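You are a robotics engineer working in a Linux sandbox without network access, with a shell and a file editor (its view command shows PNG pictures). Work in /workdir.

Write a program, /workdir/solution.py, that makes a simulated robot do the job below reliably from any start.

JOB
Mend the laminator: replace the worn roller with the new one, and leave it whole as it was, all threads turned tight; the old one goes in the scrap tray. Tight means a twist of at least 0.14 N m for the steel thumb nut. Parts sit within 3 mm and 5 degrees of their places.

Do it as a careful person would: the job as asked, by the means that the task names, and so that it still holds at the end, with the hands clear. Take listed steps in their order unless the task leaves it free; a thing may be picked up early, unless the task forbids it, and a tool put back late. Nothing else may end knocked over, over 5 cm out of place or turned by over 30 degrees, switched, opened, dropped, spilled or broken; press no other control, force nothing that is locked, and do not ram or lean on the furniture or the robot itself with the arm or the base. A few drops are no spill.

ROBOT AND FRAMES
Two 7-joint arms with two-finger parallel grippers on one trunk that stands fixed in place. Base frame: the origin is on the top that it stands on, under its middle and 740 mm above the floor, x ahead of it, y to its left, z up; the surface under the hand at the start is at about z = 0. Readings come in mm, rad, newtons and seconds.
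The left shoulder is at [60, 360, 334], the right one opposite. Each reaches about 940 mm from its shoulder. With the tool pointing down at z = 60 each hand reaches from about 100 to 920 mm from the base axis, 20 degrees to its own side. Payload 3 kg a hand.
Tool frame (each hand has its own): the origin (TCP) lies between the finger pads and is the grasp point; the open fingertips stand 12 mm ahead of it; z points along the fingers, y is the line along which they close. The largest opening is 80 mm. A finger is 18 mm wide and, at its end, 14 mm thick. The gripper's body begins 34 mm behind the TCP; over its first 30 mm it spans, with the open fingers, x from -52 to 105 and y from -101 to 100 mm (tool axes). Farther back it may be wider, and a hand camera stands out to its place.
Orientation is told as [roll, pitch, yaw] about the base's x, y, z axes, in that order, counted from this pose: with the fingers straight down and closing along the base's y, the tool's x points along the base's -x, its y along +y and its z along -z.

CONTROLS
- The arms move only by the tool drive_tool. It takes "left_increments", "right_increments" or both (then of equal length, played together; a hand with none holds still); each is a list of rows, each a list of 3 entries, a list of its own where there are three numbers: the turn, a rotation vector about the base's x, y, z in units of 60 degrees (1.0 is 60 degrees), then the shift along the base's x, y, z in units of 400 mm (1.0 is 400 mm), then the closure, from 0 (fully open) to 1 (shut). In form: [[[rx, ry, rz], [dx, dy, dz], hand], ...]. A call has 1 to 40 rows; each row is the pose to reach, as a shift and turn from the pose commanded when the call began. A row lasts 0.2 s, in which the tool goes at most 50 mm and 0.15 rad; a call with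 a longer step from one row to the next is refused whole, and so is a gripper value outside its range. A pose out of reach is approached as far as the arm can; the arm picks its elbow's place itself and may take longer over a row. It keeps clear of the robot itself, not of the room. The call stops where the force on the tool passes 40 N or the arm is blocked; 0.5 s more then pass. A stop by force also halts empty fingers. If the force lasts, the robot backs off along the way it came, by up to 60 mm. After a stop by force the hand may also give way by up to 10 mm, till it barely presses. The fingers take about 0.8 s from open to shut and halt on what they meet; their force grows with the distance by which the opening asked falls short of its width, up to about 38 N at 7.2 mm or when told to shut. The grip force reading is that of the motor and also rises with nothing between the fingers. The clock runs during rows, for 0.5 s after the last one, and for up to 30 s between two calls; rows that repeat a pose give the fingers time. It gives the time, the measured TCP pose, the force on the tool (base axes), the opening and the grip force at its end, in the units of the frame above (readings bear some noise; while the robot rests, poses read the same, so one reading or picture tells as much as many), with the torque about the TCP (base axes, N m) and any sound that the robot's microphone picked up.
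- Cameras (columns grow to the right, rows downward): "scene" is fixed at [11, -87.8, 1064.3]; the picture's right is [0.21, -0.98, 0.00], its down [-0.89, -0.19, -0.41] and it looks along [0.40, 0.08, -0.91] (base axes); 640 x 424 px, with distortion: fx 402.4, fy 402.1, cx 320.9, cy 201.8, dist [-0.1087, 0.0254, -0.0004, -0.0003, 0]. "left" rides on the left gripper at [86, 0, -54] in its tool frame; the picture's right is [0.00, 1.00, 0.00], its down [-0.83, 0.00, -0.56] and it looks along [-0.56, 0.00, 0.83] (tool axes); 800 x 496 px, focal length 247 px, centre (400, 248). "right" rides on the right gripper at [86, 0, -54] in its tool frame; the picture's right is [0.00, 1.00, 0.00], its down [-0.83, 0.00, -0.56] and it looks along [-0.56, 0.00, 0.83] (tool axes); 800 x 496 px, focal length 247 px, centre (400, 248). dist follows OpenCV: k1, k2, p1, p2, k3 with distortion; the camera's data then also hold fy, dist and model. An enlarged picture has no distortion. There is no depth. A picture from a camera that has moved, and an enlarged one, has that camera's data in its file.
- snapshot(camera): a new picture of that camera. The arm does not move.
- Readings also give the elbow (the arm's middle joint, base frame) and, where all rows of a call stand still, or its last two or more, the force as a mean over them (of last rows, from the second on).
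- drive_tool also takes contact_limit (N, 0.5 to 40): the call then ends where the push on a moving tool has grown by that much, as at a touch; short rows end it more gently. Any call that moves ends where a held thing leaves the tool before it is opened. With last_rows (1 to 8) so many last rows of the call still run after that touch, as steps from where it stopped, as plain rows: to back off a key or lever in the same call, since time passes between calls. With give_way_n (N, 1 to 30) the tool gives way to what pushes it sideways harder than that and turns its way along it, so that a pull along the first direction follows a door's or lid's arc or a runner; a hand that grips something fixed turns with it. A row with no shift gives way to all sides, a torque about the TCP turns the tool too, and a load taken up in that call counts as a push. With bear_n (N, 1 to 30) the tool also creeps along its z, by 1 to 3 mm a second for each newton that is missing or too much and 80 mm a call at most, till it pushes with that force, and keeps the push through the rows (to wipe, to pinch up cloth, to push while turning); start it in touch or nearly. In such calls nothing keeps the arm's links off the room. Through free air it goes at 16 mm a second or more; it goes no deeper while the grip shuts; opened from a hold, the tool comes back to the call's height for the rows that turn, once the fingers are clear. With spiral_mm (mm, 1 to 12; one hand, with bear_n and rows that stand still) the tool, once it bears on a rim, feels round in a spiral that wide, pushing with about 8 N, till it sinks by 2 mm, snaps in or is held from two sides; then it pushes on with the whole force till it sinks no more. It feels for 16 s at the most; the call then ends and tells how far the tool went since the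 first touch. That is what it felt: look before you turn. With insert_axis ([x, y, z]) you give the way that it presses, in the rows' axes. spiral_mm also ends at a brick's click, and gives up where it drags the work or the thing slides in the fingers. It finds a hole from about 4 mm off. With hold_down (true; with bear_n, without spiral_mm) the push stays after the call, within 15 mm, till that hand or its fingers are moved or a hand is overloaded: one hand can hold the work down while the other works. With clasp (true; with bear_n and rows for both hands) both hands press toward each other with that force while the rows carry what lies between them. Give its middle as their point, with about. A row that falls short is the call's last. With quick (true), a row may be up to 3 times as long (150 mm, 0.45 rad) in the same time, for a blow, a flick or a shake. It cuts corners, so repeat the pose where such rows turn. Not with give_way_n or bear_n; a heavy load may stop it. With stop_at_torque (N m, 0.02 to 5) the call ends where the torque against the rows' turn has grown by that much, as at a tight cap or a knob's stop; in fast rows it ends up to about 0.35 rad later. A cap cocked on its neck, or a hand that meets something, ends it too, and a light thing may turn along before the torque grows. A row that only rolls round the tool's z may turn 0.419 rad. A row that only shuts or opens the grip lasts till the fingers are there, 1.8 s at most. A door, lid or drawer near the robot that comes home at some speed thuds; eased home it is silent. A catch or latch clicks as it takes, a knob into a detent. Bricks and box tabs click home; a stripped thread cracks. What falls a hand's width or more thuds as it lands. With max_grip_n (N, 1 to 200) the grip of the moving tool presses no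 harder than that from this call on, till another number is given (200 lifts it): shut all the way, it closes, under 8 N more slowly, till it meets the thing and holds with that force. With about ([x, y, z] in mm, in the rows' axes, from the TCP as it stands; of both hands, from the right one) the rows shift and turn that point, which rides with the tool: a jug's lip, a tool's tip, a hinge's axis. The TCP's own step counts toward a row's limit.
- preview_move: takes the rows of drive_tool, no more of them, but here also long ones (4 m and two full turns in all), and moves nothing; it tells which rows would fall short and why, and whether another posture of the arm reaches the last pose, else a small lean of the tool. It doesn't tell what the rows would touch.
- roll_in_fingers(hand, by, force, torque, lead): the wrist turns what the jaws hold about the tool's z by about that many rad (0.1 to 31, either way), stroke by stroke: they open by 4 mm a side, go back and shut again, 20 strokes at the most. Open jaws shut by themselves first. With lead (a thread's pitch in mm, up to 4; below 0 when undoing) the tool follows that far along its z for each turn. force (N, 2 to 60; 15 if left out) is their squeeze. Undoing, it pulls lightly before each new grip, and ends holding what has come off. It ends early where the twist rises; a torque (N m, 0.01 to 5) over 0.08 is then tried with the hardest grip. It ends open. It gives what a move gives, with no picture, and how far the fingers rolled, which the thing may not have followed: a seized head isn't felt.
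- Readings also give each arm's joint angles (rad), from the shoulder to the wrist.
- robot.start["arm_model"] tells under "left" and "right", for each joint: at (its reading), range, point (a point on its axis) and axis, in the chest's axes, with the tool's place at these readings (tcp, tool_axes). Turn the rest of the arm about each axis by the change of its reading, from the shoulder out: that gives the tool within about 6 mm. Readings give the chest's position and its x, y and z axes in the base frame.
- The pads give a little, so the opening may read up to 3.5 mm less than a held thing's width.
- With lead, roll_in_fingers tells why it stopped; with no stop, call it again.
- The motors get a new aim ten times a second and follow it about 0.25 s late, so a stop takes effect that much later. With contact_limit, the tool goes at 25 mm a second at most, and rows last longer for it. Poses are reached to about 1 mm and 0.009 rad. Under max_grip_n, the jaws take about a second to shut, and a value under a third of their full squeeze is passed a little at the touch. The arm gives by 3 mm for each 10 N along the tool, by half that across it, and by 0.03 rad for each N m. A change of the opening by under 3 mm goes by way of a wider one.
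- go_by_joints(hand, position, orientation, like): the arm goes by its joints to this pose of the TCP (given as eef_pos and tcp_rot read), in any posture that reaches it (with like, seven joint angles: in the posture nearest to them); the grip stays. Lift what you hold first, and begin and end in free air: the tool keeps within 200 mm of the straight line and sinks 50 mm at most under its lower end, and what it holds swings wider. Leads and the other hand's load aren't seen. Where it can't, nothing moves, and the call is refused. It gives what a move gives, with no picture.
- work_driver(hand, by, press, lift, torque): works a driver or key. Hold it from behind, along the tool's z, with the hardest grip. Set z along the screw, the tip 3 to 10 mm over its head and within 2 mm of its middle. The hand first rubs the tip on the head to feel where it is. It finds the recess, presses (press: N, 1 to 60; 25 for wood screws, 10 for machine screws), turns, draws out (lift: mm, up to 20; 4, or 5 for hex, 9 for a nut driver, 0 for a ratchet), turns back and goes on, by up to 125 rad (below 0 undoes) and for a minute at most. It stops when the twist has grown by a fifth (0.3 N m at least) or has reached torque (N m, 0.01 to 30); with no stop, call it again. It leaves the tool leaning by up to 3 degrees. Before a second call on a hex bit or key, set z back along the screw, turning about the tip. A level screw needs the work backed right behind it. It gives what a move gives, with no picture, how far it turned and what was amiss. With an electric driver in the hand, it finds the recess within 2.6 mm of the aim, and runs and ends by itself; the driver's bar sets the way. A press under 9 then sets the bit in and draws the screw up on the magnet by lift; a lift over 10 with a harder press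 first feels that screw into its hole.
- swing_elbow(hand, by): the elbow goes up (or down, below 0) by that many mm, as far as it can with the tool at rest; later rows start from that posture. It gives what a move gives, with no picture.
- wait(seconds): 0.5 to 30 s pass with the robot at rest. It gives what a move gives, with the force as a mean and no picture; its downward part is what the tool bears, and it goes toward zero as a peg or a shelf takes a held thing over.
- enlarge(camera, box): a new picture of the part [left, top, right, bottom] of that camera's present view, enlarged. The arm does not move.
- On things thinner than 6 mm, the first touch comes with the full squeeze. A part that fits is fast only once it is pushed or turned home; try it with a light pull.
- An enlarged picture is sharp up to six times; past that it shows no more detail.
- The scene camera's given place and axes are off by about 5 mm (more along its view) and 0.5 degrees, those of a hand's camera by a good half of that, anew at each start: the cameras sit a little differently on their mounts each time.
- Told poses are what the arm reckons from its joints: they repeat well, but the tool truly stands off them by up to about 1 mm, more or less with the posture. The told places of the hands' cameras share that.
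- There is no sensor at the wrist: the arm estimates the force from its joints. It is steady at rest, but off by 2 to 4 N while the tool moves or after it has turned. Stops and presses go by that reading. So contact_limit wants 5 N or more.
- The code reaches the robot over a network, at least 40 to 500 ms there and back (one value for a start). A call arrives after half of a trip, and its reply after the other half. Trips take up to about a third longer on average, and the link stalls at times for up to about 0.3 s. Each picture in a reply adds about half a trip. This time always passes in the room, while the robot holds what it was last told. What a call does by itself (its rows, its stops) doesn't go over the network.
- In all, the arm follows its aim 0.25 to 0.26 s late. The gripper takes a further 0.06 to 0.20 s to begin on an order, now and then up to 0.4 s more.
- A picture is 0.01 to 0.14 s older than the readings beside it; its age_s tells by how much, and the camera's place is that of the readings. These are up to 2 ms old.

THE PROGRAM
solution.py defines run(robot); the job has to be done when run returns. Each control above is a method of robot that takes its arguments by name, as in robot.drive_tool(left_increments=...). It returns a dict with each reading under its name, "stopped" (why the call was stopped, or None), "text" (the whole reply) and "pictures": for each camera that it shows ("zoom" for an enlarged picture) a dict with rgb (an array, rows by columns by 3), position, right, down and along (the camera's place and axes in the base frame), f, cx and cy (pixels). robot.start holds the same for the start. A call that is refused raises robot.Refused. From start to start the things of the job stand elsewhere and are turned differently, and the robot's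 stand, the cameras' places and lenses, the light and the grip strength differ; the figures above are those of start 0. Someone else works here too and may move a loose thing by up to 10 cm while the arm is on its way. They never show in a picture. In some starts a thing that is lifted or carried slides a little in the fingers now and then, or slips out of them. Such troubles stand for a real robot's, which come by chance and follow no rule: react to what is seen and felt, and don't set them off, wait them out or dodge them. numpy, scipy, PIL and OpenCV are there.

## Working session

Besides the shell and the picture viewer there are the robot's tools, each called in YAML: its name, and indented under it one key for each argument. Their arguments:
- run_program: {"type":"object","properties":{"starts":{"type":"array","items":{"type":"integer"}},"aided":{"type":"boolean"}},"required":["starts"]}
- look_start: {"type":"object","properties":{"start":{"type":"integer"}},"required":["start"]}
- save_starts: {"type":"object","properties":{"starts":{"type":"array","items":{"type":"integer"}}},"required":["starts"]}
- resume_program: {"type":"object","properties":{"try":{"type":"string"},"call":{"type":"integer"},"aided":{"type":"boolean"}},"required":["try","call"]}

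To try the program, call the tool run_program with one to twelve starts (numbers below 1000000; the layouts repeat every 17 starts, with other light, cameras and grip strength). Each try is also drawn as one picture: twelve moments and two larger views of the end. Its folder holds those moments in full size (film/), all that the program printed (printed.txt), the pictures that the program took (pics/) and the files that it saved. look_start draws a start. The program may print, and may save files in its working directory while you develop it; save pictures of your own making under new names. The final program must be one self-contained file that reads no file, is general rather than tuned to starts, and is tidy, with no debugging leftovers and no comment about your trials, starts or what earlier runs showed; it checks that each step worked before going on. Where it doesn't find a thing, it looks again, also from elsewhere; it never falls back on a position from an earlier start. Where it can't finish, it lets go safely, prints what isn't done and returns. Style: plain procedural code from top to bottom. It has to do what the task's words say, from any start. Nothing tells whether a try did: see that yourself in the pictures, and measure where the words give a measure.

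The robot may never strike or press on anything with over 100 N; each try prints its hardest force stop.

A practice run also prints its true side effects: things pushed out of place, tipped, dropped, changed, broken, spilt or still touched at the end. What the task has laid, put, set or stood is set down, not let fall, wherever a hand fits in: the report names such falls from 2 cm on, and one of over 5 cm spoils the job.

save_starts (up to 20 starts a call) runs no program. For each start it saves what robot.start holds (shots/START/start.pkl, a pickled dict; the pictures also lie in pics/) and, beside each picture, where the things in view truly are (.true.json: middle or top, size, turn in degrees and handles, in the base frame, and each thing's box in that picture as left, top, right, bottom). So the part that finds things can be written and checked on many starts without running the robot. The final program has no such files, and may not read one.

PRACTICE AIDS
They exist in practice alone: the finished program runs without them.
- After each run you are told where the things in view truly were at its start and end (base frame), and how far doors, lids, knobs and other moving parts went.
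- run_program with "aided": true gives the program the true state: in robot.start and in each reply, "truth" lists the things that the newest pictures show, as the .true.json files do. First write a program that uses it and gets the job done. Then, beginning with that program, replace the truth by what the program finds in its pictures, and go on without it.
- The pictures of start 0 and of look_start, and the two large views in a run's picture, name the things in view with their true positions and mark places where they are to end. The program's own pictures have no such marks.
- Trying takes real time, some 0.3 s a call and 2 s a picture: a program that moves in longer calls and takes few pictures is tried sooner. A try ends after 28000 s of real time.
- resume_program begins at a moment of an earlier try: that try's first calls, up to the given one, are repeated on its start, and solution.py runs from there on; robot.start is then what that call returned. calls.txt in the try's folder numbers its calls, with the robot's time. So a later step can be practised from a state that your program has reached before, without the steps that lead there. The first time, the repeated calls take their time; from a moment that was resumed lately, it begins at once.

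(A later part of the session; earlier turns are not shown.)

```bash
cd /workdir && wc -l src/*.py && cat build.sh && cat src/arm.py src/move.py
```

```text
  133 src/arm.py
  101 src/dbg.py
  175 src/move.py
  210 src/see.py
  251 src/survey.py
  481 src/task.py
 1351 total
#!/bin/sh
# dev build with debug helpers
cd /workdir && cat src/arm.py src/move.py src/see.py src/survey.py src/task.py src/dbg.py > solution.py && python3 -c "import solution"
import cv2
import numpy as np
from scipy import ndimage
from scipy.optimize import least_squares
from scipy.sparse import csr_matrix
from scipy.sparse.csgraph import dijkstra
from scipy.spatial import cKDTree
from scipy.spatial.distance import cdist
from scipy.spatial.transform import Rotation as Rot

HANDS = ('left', 'right')
UP = np.array([0.0, 0.0, 1.0])
DOWN = np.diag([-1.0, 1.0, -1.0])
RNG = np.random.default_rng(1)

# The arm's links (mm), and balls [x, y, z, radius] that cover the hand in its tool frame.
UPPER = np.array([82.5, 0.0, 316.0])
FORE = np.array([-82.5, 0.0, 384.0])
HAND = np.array([-88.0, 0.0, 207.0])
HAND_BALLS = np.array([[0, 0, -240, 48], [0, 0, -180, 50], [0, 0, -120, 50], [-20, 0, -64, 32], [45, 0, -64, 30],
                       [84, 0, -58, 24], [0, 36, -64, 33], [0, -36, -64, 33], [0, 76, -62, 32], [0, -76, -62, 32],
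                       [0, 74, -88, 31], [0, -74, -88, 31], [0, 46, -6, 18], [0, -46, -6, 18]], float)
JOINT_WEIGHT = np.array([1, 1, 1, 1, 0.8, 0.8, 0.4])

# The map of the bench: cells of CELL mm, rows along x and columns along y. Loose things are about LOW mm high.
CELL, LOW = 8.0, 32.0
MAP_X, MAP_Y = np.meshgrid(np.arange(-120, 900, CELL), np.arange(-1000, 900, CELL), indexing='ij')
MAP = np.stack([MAP_X, MAP_Y, 0 * MAP_X], -1)

# All that is known so far: the arms' state, the map and where the things are.
S = {}


class Trouble(Exception):
    """A step did not work."""


# ---------------------------------------------------------------- geometry and the arms

def rot_y(a):
    c, s, o = np.cos(a), np.sin(a), np.zeros_like(a, float)
    return np.moveaxis(np.array([[c, o, s], [o, o + 1, o], [-s, o, c]]), (0, 1), (-2, -1))


def rot_z(a):
    c, s, o = np.cos(a), np.sin(a), np.zeros_like(a, float)
    return np.moveaxis(np.array([[c, -s, o], [s, c, o], [o, o, o + 1]]), (0, 1), (-2, -1))


def turn(vector):
    return Rot.from_rotvec(vector).as_matrix()


def turn_of(R):
    return Rot.from_matrix(R).as_rotvec()


def norm(v):
    return np.linalg.norm(v, axis=-1)


def heading(v):
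    return np.arctan2(v[1], v[0])


def level(R):
    return rot_z(heading(R[:, 0]))


def tool_axes(yaw, lean=0.0, tilt=0.0):
    """The tool pointing down, its camera on the side opposite to yaw and raised by lean, and tilted sideways."""
    return rot_z(yaw) @ turn([tilt, 0, 0]) @ DOWN @ rot_y(lean)


def gap_to_segment(points, a, b):
    t = np.clip(((points - a) * (b - a)).sum(-1) / (((b - a) ** 2).sum(-1) + 1e-9), 0, 1)
    return norm(points - a - t[..., None] * (b - a))


def note(reply):
    """Keep the arms' readings from a reply."""
    for hand in HANDS:
        if hand + '_eef_pos' in reply:
            S[hand].update(p=np.array(reply[hand + '_eef_pos'], float), q=np.array(reply[hand + '_joint angles'], float),
                           R=Rot.from_euler('xyz', reply[hand + '_tcp_rot']).as_matrix() @ DOWN,
                           width=reply[hand + '_width'],
                           force=np.array(reply.get(hand + '_mean force', reply[hand + '_ft_force']), float))
    return reply


def read_arms(start):
    for hand, model in start['arm_model'].items():
        side = np.sign(model['axis'][0][2])
        S[hand] = dict(shoulder=np.add(start['chest position'], model['point'][0]), range=np.array(model['range']).T,
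                       signs=np.array([side, 1, side, 1, side, 1, side]), closure=0.0, holds=None,
                       mount=np.zeros(6), bench_tones=np.zeros(3, np.float32))
    note(start)


def forward(hand, q):
    """TCP, tool axes, elbow and wrist for joint angles q."""
    a = np.moveaxis(q * S[hand]['signs'], -1, 0)
    R3 = rot_z(a[0]) @ rot_y(a[1]) @ rot_z(a[2])
    R4 = R3 @ rot_y(a[3])
    R6 = R4 @ rot_z(a[4]) @ rot_y(a[5])
    elbow = S[hand]['shoulder'] + R3 @ UPPER
    wrist = elbow + R4 @ FORE
    return wrist + R6 @ HAND, R6 @ rot_z(a[6]), elbow, wrist


def postures(hand, p, R, n=800):
    """Joint angles that reach a pose (or n poses), tried at n angles of the last joint."""
    arm = S[hand]
    a7 = np.linspace(*arm['range'][:, 6], n) * arm['signs'][6]
    swivel, flip = np.resize([1, 1, -1, -1], n), np.resize([1, -1], n)
    R6 = R @ rot_z(-a7)
    d = p - R6 @ HAND - arm['shoulder']
    lu, lf = norm(UPPER), norm(FORE)
    with np.errstate(invalid='ignore'):
        a4 = (np.arccos((norm(d) ** 2 - lu ** 2 - lf ** 2) / (2 * lu * lf))
              + np.arcsin(UPPER[0] / lu) - np.arcsin(FORE[0] / lf))
        v = rot_y(-a4) @ UPPER + FORE
        dx, dz = (d * R6[:, :, 0]).sum(1), (d * R6[:, :, 2]).sum(1)
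        a6 = np.arctan2(-dx, dz) + swivel * np.arccos(v[:, 2] / np.hypot(dx, dz))
    R5 = R6 @ rot_y(-a6)
    e = np.einsum('nij,ni->nj', R5, d) * np.sign(v[:, :1])
    a5 = -np.arctan2(e[:, 1], e[:, 0])
    R3 = R5 @ rot_z(-a5) @ rot_y(-a4)
    a1 = np.arctan2(flip * R3[:, 1, 2], flip * R3[:, 0, 2])
    a2 = flip * np.arccos(np.clip(R3[:, 2, 2], -1, 1))
    a3 = np.arctan2(flip * R3[:, 2, 1], -flip * R3[:, 2, 0])
    q = np.stack([a1, a2, a3, a4, a5, (a6 + 2) % (2 * np.pi) - 2, a7], 1) * arm['signs']
    return q[((q > arm['range'][0]) & (q < arm['range'][1])).all(1)]


# ---------------------------------------------------------------- planning and moving

def set_room(heights):
    """From heights over the map and the camera post's foot, the distance to the nearest obstacle everywhere."""
    foot = np.maximum(104 * ((np.abs(MAP_Y) <= 32) & (MAP_X <= 72)), 56 * (norm(MAP) < 52))
    heights = np.maximum(heights, foot)
    solid = (np.arange(0, 800, CELL) <= heights[..., None]) & (heights[..., None] > 0)
    S['heights'], S['room'] = heights, CELL * ndimage.distance_transform_edt(~solid)


def room_gap(points):
    cells = (np.moveaxis(points - MAP[0, 0], -1, 0) / CELL)
    return ndimage.map_coordinates(S['room'], cells, order=1, mode='nearest')


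def balls(hand, q):
    """Middles and radii of balls that cover the arm, its hand and its load, from the elbow on."""
    p, R, elbow, wrist = forward(hand, q)
    own = HAND_BALLS if S[hand]['holds'] is None else np.r_[HAND_BALLS, S[hand]['load']]
    forearm = elbow[:, None] + np.array([0, 0.25, 0.5, 0.75, 1])[:, None] * (wrist - elbow)[:, None]
    middles = np.concatenate([forearm, p[:, None] + own[:, :3] @ R.transpose(0, 2, 1)], 1)
    return middles, np.r_[75, 65, 55, 55, 65, own[:, 3]]


def robot_gap(hand, q, middles, radii):
    """Least distance from these balls to the robot's stand, its camera post and the other arm."""
    other = HANDS[hand == 'left']
    own, far = S[hand]['shoulder'], S[other]['shoulder']
    axle = 65 * rot_z(q[:, 0] * S[hand]['signs'][0])[:, None, :, 1]
    theirs, their_radii = balls(other, S[other]['q'][None])
    rods = [(own * [1, 1, 0], own, 80), (own - axle, own + axle, 62), (far * [1, 1, 0], far, 90), (far, theirs[0, 0], 80),
            (far * [1, 1, 0], far * [1, 1, 0] + 110 * UP, 110), (0 * UP, np.array([-20, 0, 1000.0]), 30)]
    fixed = np.min([gap_to_segment(middles[:, 2:], a, b) - r for a, b, r in rods], 0) - radii[2:]
    moving = (cdist(middles.reshape(-1, 3), theirs[0]) - their_radii).min(1).reshape(len(q), len(radii)) - radii - 10
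    return np.minimum(fixed.min(1), moving.min(1))


def clearance(hand, q):
    middles, radii = balls(hand, q)
    room = np.minimum(room_gap(middles), middles[..., 2] - LOW) - radii
    return np.minimum(room.min(1), robot_gap(hand, q, middles, radii))


def awkwardness(hand, q):
    """A cost for postures near a joint's end or the robot itself, twisted, or with a low or wide elbow."""
    arm = S[hand]
    spare = np.minimum(q - arm['range'][0], arm['range'][1] - q)
    middles, radii = balls(hand, q)
    elbow = middles[:, 0]
    return (np.maximum(0, 1 - spare / [0.5, 0.4, 0.5, 0.25, 0.4, 0.3, 0.6]) ** 2 @ [4, 4, 4, 30, 4, 4, 6]
            + (np.maximum(0, 50 - robot_gap(hand, q, middles, radii)) / 25) ** 2 + 0.3 * q[:, 2] ** 2 + 0.1 * q[:, 4] ** 2
            + (np.maximum(0, 560 - elbow[:, 2]) / 80) ** 2
            + (np.maximum(0, np.abs(elbow[:, 1]) - abs(arm['shoulder'][1]) - 100) / 50) ** 2)


def straight_is_clear(hand, qa, qb):
    """Whether all joints can go evenly from qa to qb, with the tool near a straight line and about upright."""
    q = np.linspace(qa, qb, 9 + int(np.abs(qb - qa).max() / 0.05))
    p, R = forward(hand, q)[:2]
    gap = clearance(hand, q)
    return (gap.min() > min(22, gap[0], gap[-1]) - 2 and R[:, 2, 2].max() < max(-0.88, R[0, 2, 2], R[-1, 2, 2]) + 0.02
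            and gap_to_segment(p, p[0], p[-1]).max() < 80 and p[:, 2].min() > min(p[0, 2], p[-1, 2]) - 20)


def goal_postures(hand, goals):
    """Postures for goals (place, axes, place to go on to or None, cost), with their costs and goal numbers."""
    found = [np.zeros((0, 9))]
    for k, (p, R, onward, extra) in enumerate(goals):
        q = postures(hand, p, R, 400)
        q = q[(q[:, 3] < 2.89) & (clearance(hand, q) > 4)]
        cost = awkwardness(hand, q) + extra
        if onward is not None:
            then = postures(hand, onward, R, 400)
            step = cdist(q * JOINT_WEIGHT, then * JOINT_WEIGHT, 'sqeuclidean')
            cost += (8 * step + awkwardness(hand, then)).min(1, initial=np.inf)
        found.append(np.c_[q, cost, np.full(len(q), k)][cost < min(60, cost.min(initial=60) + 6)])
    found = np.concatenate(found)
    return found[:, :7], found[:, 7], found[:, 8].astype(int)


def least_cost(hand, goals):
    return goal_postures(hand, goals)[1].min(initial=np.inf)


def find_way(hand, ends, end_costs):
    """The cheapest clear chain of postures from the present one to one of the ends, and that end's number."""
    places = np.r_[S[hand]['p'][None], forward(hand, ends)[0]]
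    n = 30000
    p = RNG.uniform(places.min(0) - [130, 160, 0], places.max(0) + [160, 160, 90], (n, 3))
    q = postures(hand, p, turn(RNG.normal(0, 0.14, (n, 3))) @ tool_axes(RNG.uniform(-np.pi, np.pi, n)), n)
    q = q[(q[:, 3] < 2.85) & (clearance(hand, q) > 24)]
    q = q[awkwardness(hand, q) < 9]
    nodes = np.r_[S[hand]['q'][None], ends, q]
    toll = 1 + 0.2 * np.minimum(awkwardness(hand, nodes), 9)
    near = cKDTree(nodes[len(ends):] * JOINT_WEIGHT).query(nodes * JOINT_WEIGHT, min(24, len(q) + 1))[1] + len(ends)
    links = np.r_[np.c_[np.repeat(np.arange(len(nodes)), near.size // len(nodes)), near.ravel()],
                  np.c_[np.zeros(len(ends), int), 1 + np.arange(len(ends))]]
    a, b = np.unique(np.sort(links, 1), axis=0).T
    places = forward(hand, nodes)[0]
    length = 0.1 + norm((nodes[a] - nodes[b]) * JOINT_WEIGHT) * (toll[a] + toll[b]) / 2 + norm(places[a] - places[b]) / 300
    usable, tried = np.ones(len(a), bool), set()
    for _ in range(600):
        graph = csr_matrix((length[usable], (a[usable], b[usable])), (len(nodes),) * 2)
        far, before = dijkstra(graph, directed=False, indices=0, return_predecessors=True)
        total = 0.5 * far[1:len(ends) + 1] + end_costs
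        if not np.isfinite(total.min()):
            break
        chain = [1 + total.argmin()]
        while chain[0]:
            chain.insert(0, before[chain[0]])
        clear = True
        for i, j in {(min(pair), max(pair)) for pair in zip(chain, chain[1:])} - tried:
            tried.add((i, j))
            if not straight_is_clear(hand, nodes[i], nodes[j]):
                usable[(a == i) & (b == j)] = clear = False
        if clear:
            return list(nodes[chain[1:]]), chain[-1] - 1
    return [], None


def hops_along(hand, chain):
    """Cut the chain's needless corners, then divide it into short hops."""
    hops = [S[hand]['q']]
    while chain:
        k = next((k for k in range(len(chain) - 1, 0, -1) if straight_is_clear(hand, hops[-1], chain[k])), 0)
        n = 1 + int(np.abs((chain[k] - hops[-1]) * JOINT_WEIGHT).max() / 0.55)
        hops.extend(np.linspace(hops[-1], chain[k], n + 1)[1:])
        chain = chain[k + 1:]
    return hops[1:]


def travel(robot, hand, goals):
    """Go through free air to the best of several goals; gives the number of the one reached."""
    ends, costs, numbers = goal_postures(hand, goals)
    for _ in range(5 if len(ends) else 0):
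        chain, end = find_way(hand, ends, costs)
        hops, refusals = hops_along(hand, chain), 0
        while hops and refusals < 3:
            p, R = forward(hand, hops[0])[:2]
            try:
                reply = note(robot.go_by_joints(hand=hand, position=p.tolist(), like=hops[0].tolist(),
                                                orientation=Rot.from_matrix(R @ DOWN).as_euler('xyz').tolist()))
            except robot.Refused:
                log('REFUSED', hand, S[hand]['q'], hops[0], robot.why)  # DEBUG
                refusals += 1
                hops.insert(0, (S[hand]['q'] + hops[0]) / 2)
                continue
            log('hop', hand, p, hops[0], 'dq %.2f' % np.abs(S[hand]['q'] - hops[0]).max(), reply['stopped'], reply['clock'])  # DEBUG
            if reply['stopped']:
                raise Trouble('the %s arm was stopped on its way: %s' % (hand, reply['stopped']))
            hops.pop(0)
            if not hops:
                return numbers[end]
        if chain:
            costs[numbers == numbers[end]] += 10
    raise Trouble('the %s arm found no clear way' % hand)


def glide(robot, hand, p=None, R=None, step=25.0, **options):
    """Go straight to a pose in rows of at most step mm; what is left out stays as it is."""
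    arm = S[hand]
    shift = np.zeros(3) if p is None else p - arm['p']
    spin = np.zeros(3) if R is None else turn_of(R @ arm['R'].T)
    n = int(min(40, max(1, np.ceil(norm(shift) / step), np.ceil(norm(spin) / 0.12))))
    rows = [[(spin * k / n / (np.pi / 3)).tolist(), (shift * k / n / 400).tolist(), arm['closure']] for k in range(1, n + 1)]
    reply = note(robot.drive_tool(**{hand + '_increments': rows}, **options))
    log('glide', hand, p, '->', arm['p'], 'F', arm['force'], 'w', arm['width'], arm['q'], options, reply['stopped'], [v for k, v in reply.items() if 'reach' in k], reply['clock'])  # DEBUG
    return reply


def jaws(robot, hand, width, **options):
    S[hand]['closure'] = float(np.clip(1 - width / 80, 0, 1))
    return glide(robot, hand, **options)
```

```bash
cd /workdir && cat src/see.py
```

```text
# ---------------------------------------------------------------- seeing

def disc(radius, z, n=48):
    a = np.linspace(0, 2 * np.pi, n, endpoint=False)
    return np.c_[radius * np.cos(a), radius * np.sin(a), np.full(n, z)]


def block(length, width, height, bevel):
    corners = np.array([[x, y, z] for x in (-1, 1) for y in (-1, 1) for z in (-1, 1)])
    return np.concatenate([corners * (np.divide([length, width, height], 2) - bevel * (1 - face)) for face in np.eye(3)])


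def nut_parts(quarters):
    head, collar = np.r_[disc(14.9, -2.9), disc(15, 7.9), disc(14.4, 8.5)], np.r_[disc(9, -8.5), disc(9, -2.9)]
    parts = [(head, ANY), (disc(14.7, 8.4), ANY), (disc(4.1, 8.2), DARK),
             (collar, ANY), (disc(14.7, -2.8), ANY), (disc(8.8, -8.4), ANY), (disc(4.1, -8.2), DARK)]
    return [(corners @ rot_y(quarters * np.pi / 2), tint) for corners, tint in parts]


def roller_parts(tint):
    rubber = np.r_[disc(17, -59.5, 36), disc(17, 59.5, 36)][:, [2, 0, 1]]
    return [(rubber, tint)] + [(block(14, 38, 38, 1) + [x, 0, 0], DARK) for x in (-75, 75)]


# A picture's tones are the logarithms of red / green, blue / green and brightness, less those of the bench.
# A kind of thing has a size, a patch of telling tones to search for, and convex parts (corners, and the tint that
# is stronger inside than outside, or None for any edge) whose outlines give its exact pose. Its plain grip is a
# shift towards the camera, a height over its middle and a lean; other_grips add a tilt and serve in cramped places.
# It goes into its seat from entry mm above, pressed with press N. NUTS are a nut upright, on its rim and on its head.
BLUE, YELLOW, RED, DARK, ANY = np.array([[0, 1, 0], [0.3, -1, 0], [1, 0, 0], [0, 0, -1], [0, 0, 0]], float)
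NUT = dict(size=(30, 30, 17), patch=(28, 28), tones=lambda r, b, v: (b - r < -0.11) & (np.abs(r) < 0.35) & (v > -0.9),
           parts=nut_parts(0), quarters=0, turns=12, opening=48, width=29, entry=9, press=6,
           grip=(0, 6.5, 0, 0), other_grips=[(0, 8, lean, 0) for lean in (-0.55, -0.25, 0.3, 0.6, 0.85)])
NUTS = (NUT,
        dict(NUT, size=(17, 30, 30), parts=nut_parts(1), quarters=1, turns=1, grip=(8.5, 2.5, -0.6, 0),
             other_grips=[(0, 2.5, lean, 0) for lean in (-0.55, -0.25, 0, 0.3, 0.6, 0.85)]),
        dict(NUT, parts=nut_parts(2), quarters=2, grip=(2.5, 8.5, -0.6, 0),
             other_grips=[(0, 8, lean, 0) for lean in (-0.25, 0, 0.3, 0.6, 0.85)]))
BAR = dict(size=(226, 26, 14), patch=(226, 28), tones=lambda r, b, v: (b > 0.18) & (b - r > 0.15),
           parts=[(block(226, 26, 14, 1), BLUE)] + [(disc(5, 7, 32) + [x, 0, 0], -BLUE) for x in (-98, 98)],
           turns=2, opening=48, width=25.7, entry=31, press=8, grip=(10, 7.4, 0, 0),
           other_grips=[(shift, 9, lean, 0) for shift in (-70, -35, 0, 35, 70) for lean in (0, 0.3, 0.6)])
ROLLER = dict(size=(164, 38, 38), patch=(122, 34), tones=lambda r, b, v: (r > 0.5) & (b < -0.3 - 0.3 * r),
              parts=roller_parts(YELLOW), turns=2, opening=50, width=33.3, entry=37, press=10, grip=(0, 3, 0.14, 0),
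              other_grips=[(shift, 3 + 15 * abs(tilt), lean, tilt) for shift in (-40, -20, 0, 20, 40)
                           for lean in (0.14, 0.4, 0.65) for tilt in (-0.28, 0, 0.28)])
WORN = dict(ROLLER, tones=lambda r, b, v: (r > 0.2) & (r < 0.6) & (b < -0.2) & (b > -0.55), parts=roller_parts(ANY))
TRAY = dict(size=(230, 120, 35), patch=(230, 120), tones=lambda r, b, v: (r > 0.45) & (b > -0.3 - 0.15 * r),
            parts=[(block(230, 120, 35, 3), RED)])
MACHINE = dict(BAR, size=(250, 100, 14), patch=(160, 28), parts=BAR['parts'][:1] + [
    (corners + [x, 0, 15.5], tint) for corners, tint in NUT['parts'] for x in (-98, 98)])
NUT_TOPS = np.array([[98, 0, 24], [-98, 0, 24]], float)
FINGER = np.array([[x, y, z] for x in (-12, 12) for y, z in ((-1.5, 14), (16, 14), (-1.5, -12), (38, -34), (4, -34))])

# How far a pose may well be off, along (mm) and about (rad) the thing's own axes.
LEVEL = np.array([20, 20, 0.01, 1e-4, 1e-4, 0.2])
FREE = np.array([30, 30, 30, 0.2, 0.3, 0.3])
LOOSE = np.array([5, 3, 4, 0.02, 0.1, 0.05])
PLUMB = np.array([0.4, 0.4, 4, 1e-4, 1e-4, 1e-4])


def as_view(picture, hand, past_load=True):
    """A hand camera's picture as tones, with the camera's corrected place and axes, and what the hand leaves open."""
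    arm = S[hand]
    axes = np.array([picture[k] for k in ('right', 'down', 'along')], float).T
    light = np.log(cv2.GaussianBlur(picture['rgb'].astype(np.float32), (0, 0), 0.8) + 10)
    tones = light @ np.array([[1, 0, 1 / 3], [-1, -1, 1 / 3], [0, 1, 1 / 3]], np.float32) - arm['bench_tones']
    view = remounted(dict(eye=np.array(picture['position'], float), axes=axes, f=picture['f'], tones=tones, hand=hand,
                          centre=np.array([picture['cx'], picture['cy']], float)), arm['mount'])
    view['open'] = np.zeros(tones.shape[:2], np.uint8)
    view['open'][3:int(np.clip(project(view, arm['p'] + arm['R'] @ [22, 0, -33])[0][1], 3, len(tones) - 3)), 3:-3] = 1
    covers = [(FINGER + [0, arm['width'] / 2, 0]) * [1, side, 1] for side in (-1, 1)]
    if past_load and arm['holds'] is not None:
        covers += [arm['offset'] + 1.05 * corners @ arm['axes'].T for corners, _ in arm['holds']['kind']['parts']]
    for corners in covers:
        pixels = project(view, arm['p'] + corners @ arm['R'].T)[0]
        cv2.fillConvexPoly(view['open'], cv2.convexHull(pixels.round().astype(np.int32)), 0)
    return view


def remounted(view, error):
    return dict(view, eye=view['eye'] + view['axes'] @ error[:3], axes=view['axes'] @ turn(error[3:]))


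def project(view, points):
    """Pixels of points, and the pixels per mm there."""
    d = (points - view['eye']) @ view['axes']
    scale = view['f'] / np.maximum(d[..., 2], 5)
    return view['centre'] + d[..., :2] * scale[..., None], scale


def in_sight(view, pixels):
    """Inside the picture and not behind the gripper."""
    return ndimage.map_coordinates(view['open'], [pixels[..., 1], pixels[..., 0]], order=0) > 0


def tones_at(view, pixels):
    return cv2.remap(view['tones'], pixels.astype(np.float32), None, cv2.INTER_LINEAR, borderMode=cv2.BORDER_REPLICATE)


def search(view, kind, z, weights):
    """The best match for a kind of thing whose middle is at height z, over the map's cells that have a weight."""
    grain, half = CELL / 3, np.array(kind['patch']) / 2
    wanted = np.argwhere(weights > 0)
    if not len(wanted):
        return 0.0, None, None
    low, high = np.maximum(wanted.min(0) - int(half[0] / CELL) - 4, 0), wanted.max(0) + int(half[0] / CELL) + 5
    weights = np.kron(weights[low[0]:high[0], low[1]:high[1]], np.ones((3, 3)))
    x, y = (np.indices(weights.shape) - 1) * grain
    points = MAP[low[0], low[1]] + np.stack([x, y, 0 * x + z], -1)
    pixels = project(view, points + kind['size'][2] / 4 * UP)[0]
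    match = np.where(in_sight(view, pixels), kind['tones'](*np.moveaxis(tones_at(view, pixels), -1, 0)), np.float32(0.2))
    side = np.arange(-int((half[0] + 40) / grain), int((half[0] + 40) / grain) + 1) * grain
    around = np.stack(np.meshgrid(side, side, indexing='ij'), -1)
    best = (-1.0, None, None)
    for yaw in np.radians(np.arange(0, 180, 4) if half[0] > half[1] else [0]):
        out = (np.abs(around @ rot_z(yaw)[:2, :2]) - half).max(-1)
        patch, border = out < 0, (out > 9) & (out < 20)
        score = weights * cv2.filter2D(match, -1, patch / patch.sum() - border / border.sum(), borderType=cv2.BORDER_CONSTANT)
        if score.max() > best[0]:
            spots = points[score > score.max() - 0.003]
            best = (score.max(), spots[len(spots) // 2], rot_z(yaw))
    return best


def outline(view, corners, p, R):
    """Points round the outline of a convex part (in the thing's own axes), their pixels and outward normals."""
    pixels = project(view, p + corners @ R.T)[0]
    ring = cv2.convexHull(pixels.astype(np.float32), returnPoints=False)[:, 0]
    ahead = np.roll(ring, -1)
    normals = (pixels[ahead] - pixels[ring])[:, ::-1] * [1, -1]
    normals *= (np.sign((normals * (pixels[ring] - pixels.mean(0))).sum(1)) / (norm(normals) + 1e-9))[:, None]
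    n = 1 + (norm(corners[ahead] - corners[ring]) / 2.5).astype(int)
    side = np.repeat(np.arange(len(n)), n)
    t = ((np.arange(n.sum()) - (n.cumsum() - n)[side] + 0.5) / n[side])[:, None]
    points = (1 - t) * corners[ring[side]] + t * corners[ahead[side]]
    return points, project(view, p + points @ R.T)[0], normals[side]


def visible_outlines(view, parts, p, R):
    """Points, pixels, normals, tints and weights of the parts' outlines, where no gripper or other part hides them."""
    eye, rows = (view['eye'] - p) @ R, []
    lines = [outline(view, corners, p, R) + (corners.min(0), corners.max(0)) for corners, _ in parts]
    for (points, pixels, normals, low, high), (_, tint) in zip(lines, parts):
        seen = in_sight(view, pixels)
        for _, border, outward, start, end in lines:
            if (end - start).min() > 1 and ((start > high - 0.5) & (eye > start) | (end < low + 0.5) & (eye < end)).any():
                seen &= (pixels @ outward.T - (border * outward).sum(1)).max(1) > 1.5
        rows.append(np.c_[points, pixels, normals, np.tile(np.r_[tint, 1 / np.sqrt(seen.sum() + 1)], (len(seen), 1))][seen])
    return np.split(np.concatenate(rows), [3, 5, 7, 10], 1)


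def contrast(view, pixels, across, tints):
    step = tones_at(view, pixels - across) - tones_at(view, pixels + across)
    return np.where(tints.any(-1), (step * tints).sum(-1), norm(step * [2, 2, 1]))


def slide_into_place(view, parts, p, R, reach):
    """The level shift of up to reach mm that lays the outlines best on the picture's edges."""
    steps = np.linspace(-reach, reach, 25)
    shifts = np.stack(np.meshgrid(steps, steps, [0.0]), -1).reshape(-1, 3)
    points, _, normals, tints, weights = visible_outlines(view, parts, p, R)
    if not len(points):
        return p
    pixels, scale = project(view, p + points @ R.T + shifts[:, None])
    edge = contrast(view, pixels, normals * np.maximum(1.2, scale * reach / 12)[..., None], tints)
    return p + shifts[(np.clip(edge, 0, 0.25) @ weights[:, 0] - 0.002 * norm(shifts)).argmax()]


def fit(view, parts, p, R, slack, reach=8.0):
    """The pose that lays the parts' outlines on the picture's edges, and the share of them that lie on one."""
    start, change, t = slide_into_place(view, parts, p, R, reach), np.zeros(6), np.linspace(-1, 1, 33)
    for span in (4.0, 2.5, 1.5, 1.0, 0.7):
        place, axes = start + R @ change[:3], R @ turn(change[3:])
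        points, pixels, normals, tints, _ = visible_outlines(view, parts, place, axes)
        if len(points) < 20:
            return p, R, 0.0
        reaches = span * project(view, place + points @ axes.T)[1][:, None]
        wide, across = np.maximum(reaches, 2.5) * normals, np.maximum(reaches / 10, 1.2) * normals
        edge = contrast(view, pixels[:, None] + t[:, None] * wide[:, None], across[:, None], tints[:, None])
        best = t[(edge * (1 - 0.4 * t ** 2)).argmax(1)]
        sharp = (edge.max(1) > 0.05 + np.median(edge, 1).clip(0) / 2) & (np.abs(best) < 1)
        edges, pulls = pixels + best[:, None] * wide, normals / np.maximum(reaches / 5, 0.6)

        def misses(c):
            return ((project(view, start + R @ c[:3] + points @ (R @ turn(c[3:])).T)[0] - edges) * pulls).sum(1)[sharp]

        change = least_squares(lambda c: np.r_[np.arcsinh(misses(c)), c / slack], change, x_scale=slack, max_nfev=15).x
    return start + R @ change[:3], R @ turn(change[3:]), (np.abs(misses(change)) < 3).sum() / len(points)


def best_fit(view, parts, guesses, slack, reach=8.0):
    return max((fit(view, parts, p, R, slack, reach) for p, R in guesses), key=lambda found: found[2])


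def look(robot, hand, past_load=True):
    return as_view(note(robot.snapshot(camera=hand))['pictures'][hand], hand, past_load)


def enlarged(robot, view, p, radius):
    """An enlarged view of a ball round p, or the same view if that would gain little."""
    (pixel, scale), size = project(view, p), np.array(view['open'].shape[::-1])
    factor = min(6, 3 / scale, size[1] / (2 * radius * scale))
    if factor < 1.5:
        return view
    corner = np.clip(pixel - size / factor / 2, 0, size - size / factor)
    box = np.r_[corner, corner + size / factor].astype(int).tolist()
    return as_view(robot.enlarge(camera=view['hand'], box=box)['pictures']['zoom'], view['hand'])
```

```bash
cd /workdir && cat src/survey.py
```

```text
# ---------------------------------------------------------------- getting to know the bench

def gap_to(thing, points):
    """Level distance from points to the ground that a thing covers, below 0 inside."""
    out = np.abs((points - thing['p']) @ level(thing['R']))[..., :2] - np.divide(thing['kind']['size'][:2], 2)
    return norm(np.maximum(out, 0)) + np.minimum(out.max(-1), 0)


def lying():
    return [thing for thing in S['things'] if not thing['seated'] and thing['p'] is not None]


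def park(robot, hand):
    """Raise the hand to where its camera overlooks the bench."""
    place = np.array([400, 330 * np.sign(S[hand]['shoulder'][1]), 520])
    if norm(S[hand]['p'] - place) > 10:
        travel(robot, hand, [(place, tool_axes(0, 0.55), None, 0)])


def rest_height(kind, p):
    """Height of the middle of a thing that lies level at p, on the bench or in the tray."""
    return kind['size'][2] / 2 + 4 * (kind is not TRAY and S['tray']['p'] is not None and gap_to(S['tray'], p) < 0)


def towards(view, p, z):
    """The point at height z on the line of sight through p."""
    return view['eye'] + (p - view['eye']) * (z - view['eye'][2]) / (p[2] - view['eye'][2])


def glimpses(views, thing, radius):
    """Views and rough poses that show the thing's tones: first on open bench, then on top of other things."""
    kind, weights = thing['kind'], 1.0 * S['bench']
    low = last = kind['size'][2] / 2
    if thing['p'] is not None:
        far, last = norm((MAP - thing['p'])[..., :2]), thing['p'][2]
        weights *= (far < radius) * (1 - 0.15 * np.minimum(far / 150, 1))
    clear = np.ones(MAP_X.shape, bool)
    if last < low + 5 and (kind is WORN or 'quarters' in kind):
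        clear = S['heights'] == 0
        for other in [S['frame']] + lying():
            if other is not thing and other['kind'] is not TRAY:
                clear &= gap_to(other, MAP) > 8
    on_top = gap_to(S['frame'], MAP) < 20
    untried = [weights.copy() for _ in views]
    for z, where in ((last, clear), (low + 100, on_top), (low, 1), (low + 100, on_top), (low + 35, 1), (low, 1)):
        found = [search(view, kind, z, left * where) for view, left in zip(views, untried)]
        for k in np.argsort([-score for score, _, _ in found]):
            score, p, R = found[k]
            if score > 0.2:
                untried[k] *= norm((MAP - p)[..., :2]) > 24
                log('glimpse', thing['name'], views[k]['hand'], 'score %.2f' % score, p, np.degrees(heading(R[:, 0])).round())  # DEBUG
                yield views[k], p, R


def level_guesses(view, thing, p, R):
    """Ways in which a thing seen towards p may lie level on the bench: (kind, place, axes)."""
    guesses = [(kind, towards(view, p, rest_height(kind, p)), R @ rot_z(k * np.pi / 6))
               for kind in (NUTS if 'quarters' in thing['kind'] else [thing['kind']])
               for k in range(12 if kind.get('turns') == 1 else 1)]
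    if thing['p'] is not None and norm(thing['p'] - p) < 60 and lies_level(thing):
        guesses.insert(0, (thing['kind'], thing['p'], thing['R']))
    return guesses


def odd_guesses(view, thing, p, R):
    """Ways in which a thing seen towards p may lie on other things or lean on them."""
    kind = thing['kind']
    guesses = [(kind, thing['p'], thing['R'])] if thing['p'] is not None and norm(thing['p'] - p) < 60 else []
    if 'quarters' in kind:
        return guesses + [(NUTS[quarters], p, rot_z(2 * np.pi * k / count) @ rot_y(pitch)) for quarters, pitch, count in
                          ((0, 0, 1), (0, -0.6, 6), (1, 0, 10), (2, 0.6, 6), (2, 0, 1)) for k in range(count)]
    heights = kind['size'][2] / 2 + np.arange(0, min(121, view['eye'][2] - 60), 40)
    ones, others = ([towards(view, p + x * R[:, 0], z) for z in heights] for x in np.array([-0.5, 0.5]) * kind['size'][0])
    return guesses + [(kind, (a + b) / 2, rot_z(heading(b - a)) @ rot_y(-np.arcsin((b - a)[2] / norm(b - a))))
                      for a in ones for b in others]


def best_guess(view, guesses, slack):
    """Fit all guesses, and give the support, kind and pose of the one that explains most edges."""
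    found = [(kind,) + fit(view, kind['parts'], p, R, slack, 12) for kind, p, R in guesses]
    kind, p, R, support = max(found, key=lambda f: (f[3] - 0.5) * len(visible_outlines(view, f[0]['parts'], *f[1:3])[0])
                              if 'quarters' in f[0] else f[3])
    if 'quarters' not in kind:
        return support, kind, p, level(R) @ rot_y(-np.arcsin(R[2, 0]))
    axis = R @ rot_y(-kind['quarters'] * np.pi / 2)[:, 2]
    angle = np.arccos(np.clip(axis[2], -1, 1))
    quarters = round(angle / (np.pi / 2))
    pitch = quarters * np.pi / 2 - angle
    return support, NUTS[quarters], p, rot_z(heading(-axis)) @ rot_y(pitch * (abs(pitch) > 0.15))


def lies_level(thing):
    return abs(thing['R'][2, 0]) < 0.05 and thing['p'][2] < thing['kind']['size'][2] / 2 + 5


def spot(robot, views, thing, radius=2000, exactly=True):
    """Find a loose thing in the views, within radius of where it was; tells whether that worked."""
    for view, p, R in glimpses(views, thing, radius):
        if not exactly and thing['p'] is not None and norm(p - thing['p']) < 10 and (
                'quarters' in thing['kind'] or abs(R[:, 0] @ thing['R'][:, 0]) > 0.995):
            return True
        view = enlarged(robot, view, p, max(thing['kind']['size']) / 2 + 30)
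        best = best_guess(view, level_guesses(view, thing, p, R), LEVEL)
        log('level', thing['name'], 'support %.2f' % best[0], best[1].get('quarters'), best[2], np.degrees(heading(best[3][:, 0])).round(1), truth_of(thing['name']))  # DEBUG
        if best[0] < 0.8 and thing['kind'] is not TRAY:
            odd = best_guess(view, odd_guesses(view, thing, p, R), FREE)
            log('odd', thing['name'], 'support %.2f' % odd[0], odd[1].get('quarters'), odd[2], np.degrees([heading(odd[3][:, 0]), np.arcsin(odd[3][2, 0])]).round(1))  # DEBUG
            if odd[0] > best[0] + 0.1 and -6 < odd[2][2] - odd[1]['size'][2] / 2 < 135:
                best = odd
        support, kind, p, R = best
        taken = [other['p'] for other in S['things'] if other is not thing and other['p'] is not None
                 and TRAY is not other['kind'] and abs(max(other['kind']['size']) - max(kind['size'])) < 10]
        if support > 0.6 and all(norm(p - q) > 22 for q in taken):
            reverse = kind.get('turns', 2) == 2 and R[:, 0] @ thing['R'][:, 0] < 0
            thing.update(kind=kind, p=p, R=R @ rot_z(np.pi * reverse))
            return True
    log('no spot', thing['name'], truth_of(thing['name']))  # DEBUG
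    return False


def find(robot, thing):
    """Bring all loose things up to date from the parked cameras, and look from elsewhere if this one is missing."""
    views = [look(robot, hand) for hand in HANDS]
    for other in lying():
        if other is not thing:
            spot(robot, views, other, 200, exactly=False)
    if thing['seated'] or spot(robot, views, thing):
        return
    middle = S['frame']['p'] if thing['p'] is None else thing['p']
    places = [middle * [1, 1, 0] + [x, y, 330] for x, y in ((0, 0), (-120, 150), (-120, -150), (60, 300), (60, -300))]
    for place in places + [np.array([200.0, y, 330]) for y in (0, 560, -560)]:
        hand = min(HANDS, key=lambda h: abs(norm(place - S[h]['shoulder']) - 480))
        goals = [(place, tool_axes(yaw, 0.45), None, 0) for yaw in np.arange(6) * np.pi / 3]
        if np.isfinite(least_cost(hand, goals)):
            travel(robot, hand, goals)
            found = spot(robot, [look(robot, hand)], thing)
            park(robot, hand)
            if found:
                return
    raise Trouble('the %s is not to be seen' % thing['name'])


def map_bench(views):
    """Mark the bench and its bare parts."""
    bare = np.zeros(MAP_X.shape, bool)
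    for view in views:
        pixels = project(view, MAP)[0]
        r, b, _ = np.moveaxis(tones_at(view, pixels), -1, 0)
        bare |= in_sight(view, pixels) & (np.abs(b - r) < 0.11) & (np.abs(r) < 0.15)
    patches, count = ndimage.label(ndimage.binary_opening(ndimage.binary_closing(bare), iterations=2))
    bare = patches == 1 + np.bincount(patches.ravel(), minlength=count + 2)[1:].argmax()
    if bare.sum() * CELL ** 2 < 2e5:
        raise Trouble('the bench is not in sight')
    S['edges'] = back, right, left = np.percentile(MAP_X[bare], 99.5), *np.percentile(MAP_Y[bare], [0.3, 99.7])
    S['bare'], S['bench'] = bare, (MAP_X > -60) & (MAP_X < back) & (MAP_Y > right) & (MAP_Y < left)
    for hand in HANDS:
        S['bench'] &= norm((MAP - S[hand]['shoulder'])[..., :2]) > 100


def map_heights():
    """Give heights to the laminator, to the leaflet that leans behind it and to what lies beyond the bench."""
    frame, (back, right, left) = S['frame'], S['edges']
    along, across = np.abs(np.moveaxis((MAP - frame['p']) @ frame['R'], -1, 0))[:2]
    heights = np.select([along > 122, across < 18, (across < 41) & (along > 62)], [0, 125, 90], 0.0)
    tall = S['bench'] & ~S['bare'] & (MAP_X > frame['p'][0] + 55)
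    for thing in lying():
        tall &= gap_to(thing, MAP) > 25
    patches, count = ndimage.label(ndimage.binary_opening(tall, iterations=3))
    if count:
        leaflet = patches == 1 + np.bincount(patches.ravel())[1:].argmax()
        depths = [MAP @ rot_z(yaw)[:, 0] for yaw in np.radians(np.arange(-40, 41))]
        depth = max((d - d[leaflet].min() for d in depths), key=lambda d: (d[leaflet] < 16).sum())
        S['bench'] &= ~leaflet
        leaflet = ndimage.binary_dilation(leaflet, iterations=2)
        heights[leaflet] = np.clip(2.5 * (depth[leaflet] + 8), 0, 275)
    heights[MAP_Y > left] = 300
    heights[(MAP_X > back) | (MAP_Y < right)] = 900
    set_room(heights)


def survey(robot):
    """Park both hands, and find the bench, the laminator, the tray and the new roller."""
    set_room(np.select([(MAP_X > 780) | (np.abs(MAP_Y) > 660), MAP_X > 300], [900, 270], 130))
    for hand in sorted(HANDS, key=lambda h: -abs(S[h]['p'][1])):
        glide(robot, hand, S[hand]['p'] + 40 * UP, step=40)
        park(robot, hand)
    for hand in HANDS:
        view = look(robot, hand)
        near = MAP[(MAP_X[:, 0] > 150) & (MAP_X[:, 0] < 450)][:, np.abs(MAP_Y[0]) < 450]
        S[hand]['bench_tones'] = np.median(tones_at(view, project(view, near)[0]), (0, 1))
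    for _ in range(3):
        views = [look(robot, hand) for hand in HANDS]
        map_bench(views)
        (score, p, R), view = max(((search(v, MACHINE, 101, 1.0 * S['bench']), v) for v in views), key=lambda m: m[0][0])
        p, R, support = fit(view, MACHINE['parts'], p, R, LEVEL, 24)
        if score > 0.5 and support > 0.5:
            break
    else:
        raise Trouble('the laminator is not to be seen')
    S['frame'] = dict(kind=MACHINE, p=p, R=level(R))
    for thing in S['things']:
        if thing['seated']:
            thing.update(p=p + level(R) @ thing['seat'], R=level(R))
        else:
            spot(robot, views, thing)
    map_heights()


def nut_pixels(view):
    """Where the tops of the two seated nuts are in a view; NaN for one that is not seen well."""
    frame = S['frame']
    guesses = [(frame['p'] + z * UP, frame['R']) for z in (0, -6, 6, -12, 12)]
    p, R, _ = best_fit(view, MACHINE['parts'], guesses, LEVEL + [0, 0, 8, 0, 0, 0], 24)
    fits = [fit(view, NUT['parts'], top - 8.5 * UP, R, LEVEL + [0, 0, 4, 0, 0, 0]) for top in p + NUT_TOPS @ R.T]
    return [project(view, q + 8.5 * UP)[0] * (1 if support > 0.75 else np.nan) for q, _, support in fits]


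def fit_mount(views, nuts):
    """The camera's error on its mount, the laminator's pose and the count of nuts' pixels that agree with them."""
    p, R = S['frame']['p'], S['frame']['R']
    scale = np.array([3, 3, 6, 0.005, 0.005, 0.005, 20, 20, 0.05])

    def offsets(c):
        tops = p + [c[6], c[7], 0] + NUT_TOPS @ (R @ rot_z(c[8])).T
        return np.array([project(remounted(view, c[:6]), tops)[0] for view in views]) - nuts

    c = least_squares(lambda c: np.r_[np.arcsinh(np.nan_to_num(offsets(c)).ravel() / 0.5), c / scale],
                      np.zeros(9), x_scale=scale).x
    log('mount', c, 'res', norm(offsets(c)).ravel())  # DEBUG
    return c[:6], dict(kind=MACHINE, p=p + [c[6], c[7], 0], R=R @ rot_z(c[8])), (norm(offsets(c)) < 2).sum()


def calibrate(robot, hand):
    """Look at the two nuts from four sides, to learn how the camera sits and where this arm meets the laminator."""
    frame, views = S['frame'], []
    away = (frame['p'] - S[hand]['shoulder']) * [1, 1, 0]
    for height, first in ((114, 45), (135, 30), (160, 60)):
        place = frame['p'] + height * UP + away * max(0, 360 / norm(away) - 1)
        goals = [(place, frame['R'] @ tool_axes(np.radians(first + 90 * k)), None, 0) for k in range(4)]
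        while np.isfinite(least_cost(hand, goals)):
            goals.pop(travel(robot, hand, goals))
            views.append(look(robot, hand))
        if len(views) > 2:
            mount, seen, agreeing = fit_mount(views, np.array([nut_pixels(view) for view in views]))
            if agreeing >= 6:
                S[hand].update(mount=mount, frame=seen)
                log('MOUNT', hand, [a.tolist() for a in (mount, S[hand]['bench_tones'], seen['p'], seen['R'])])  # DEBUG
                return park(robot, hand)
    raise Trouble('the %s camera does not see the nuts well' % hand)
```

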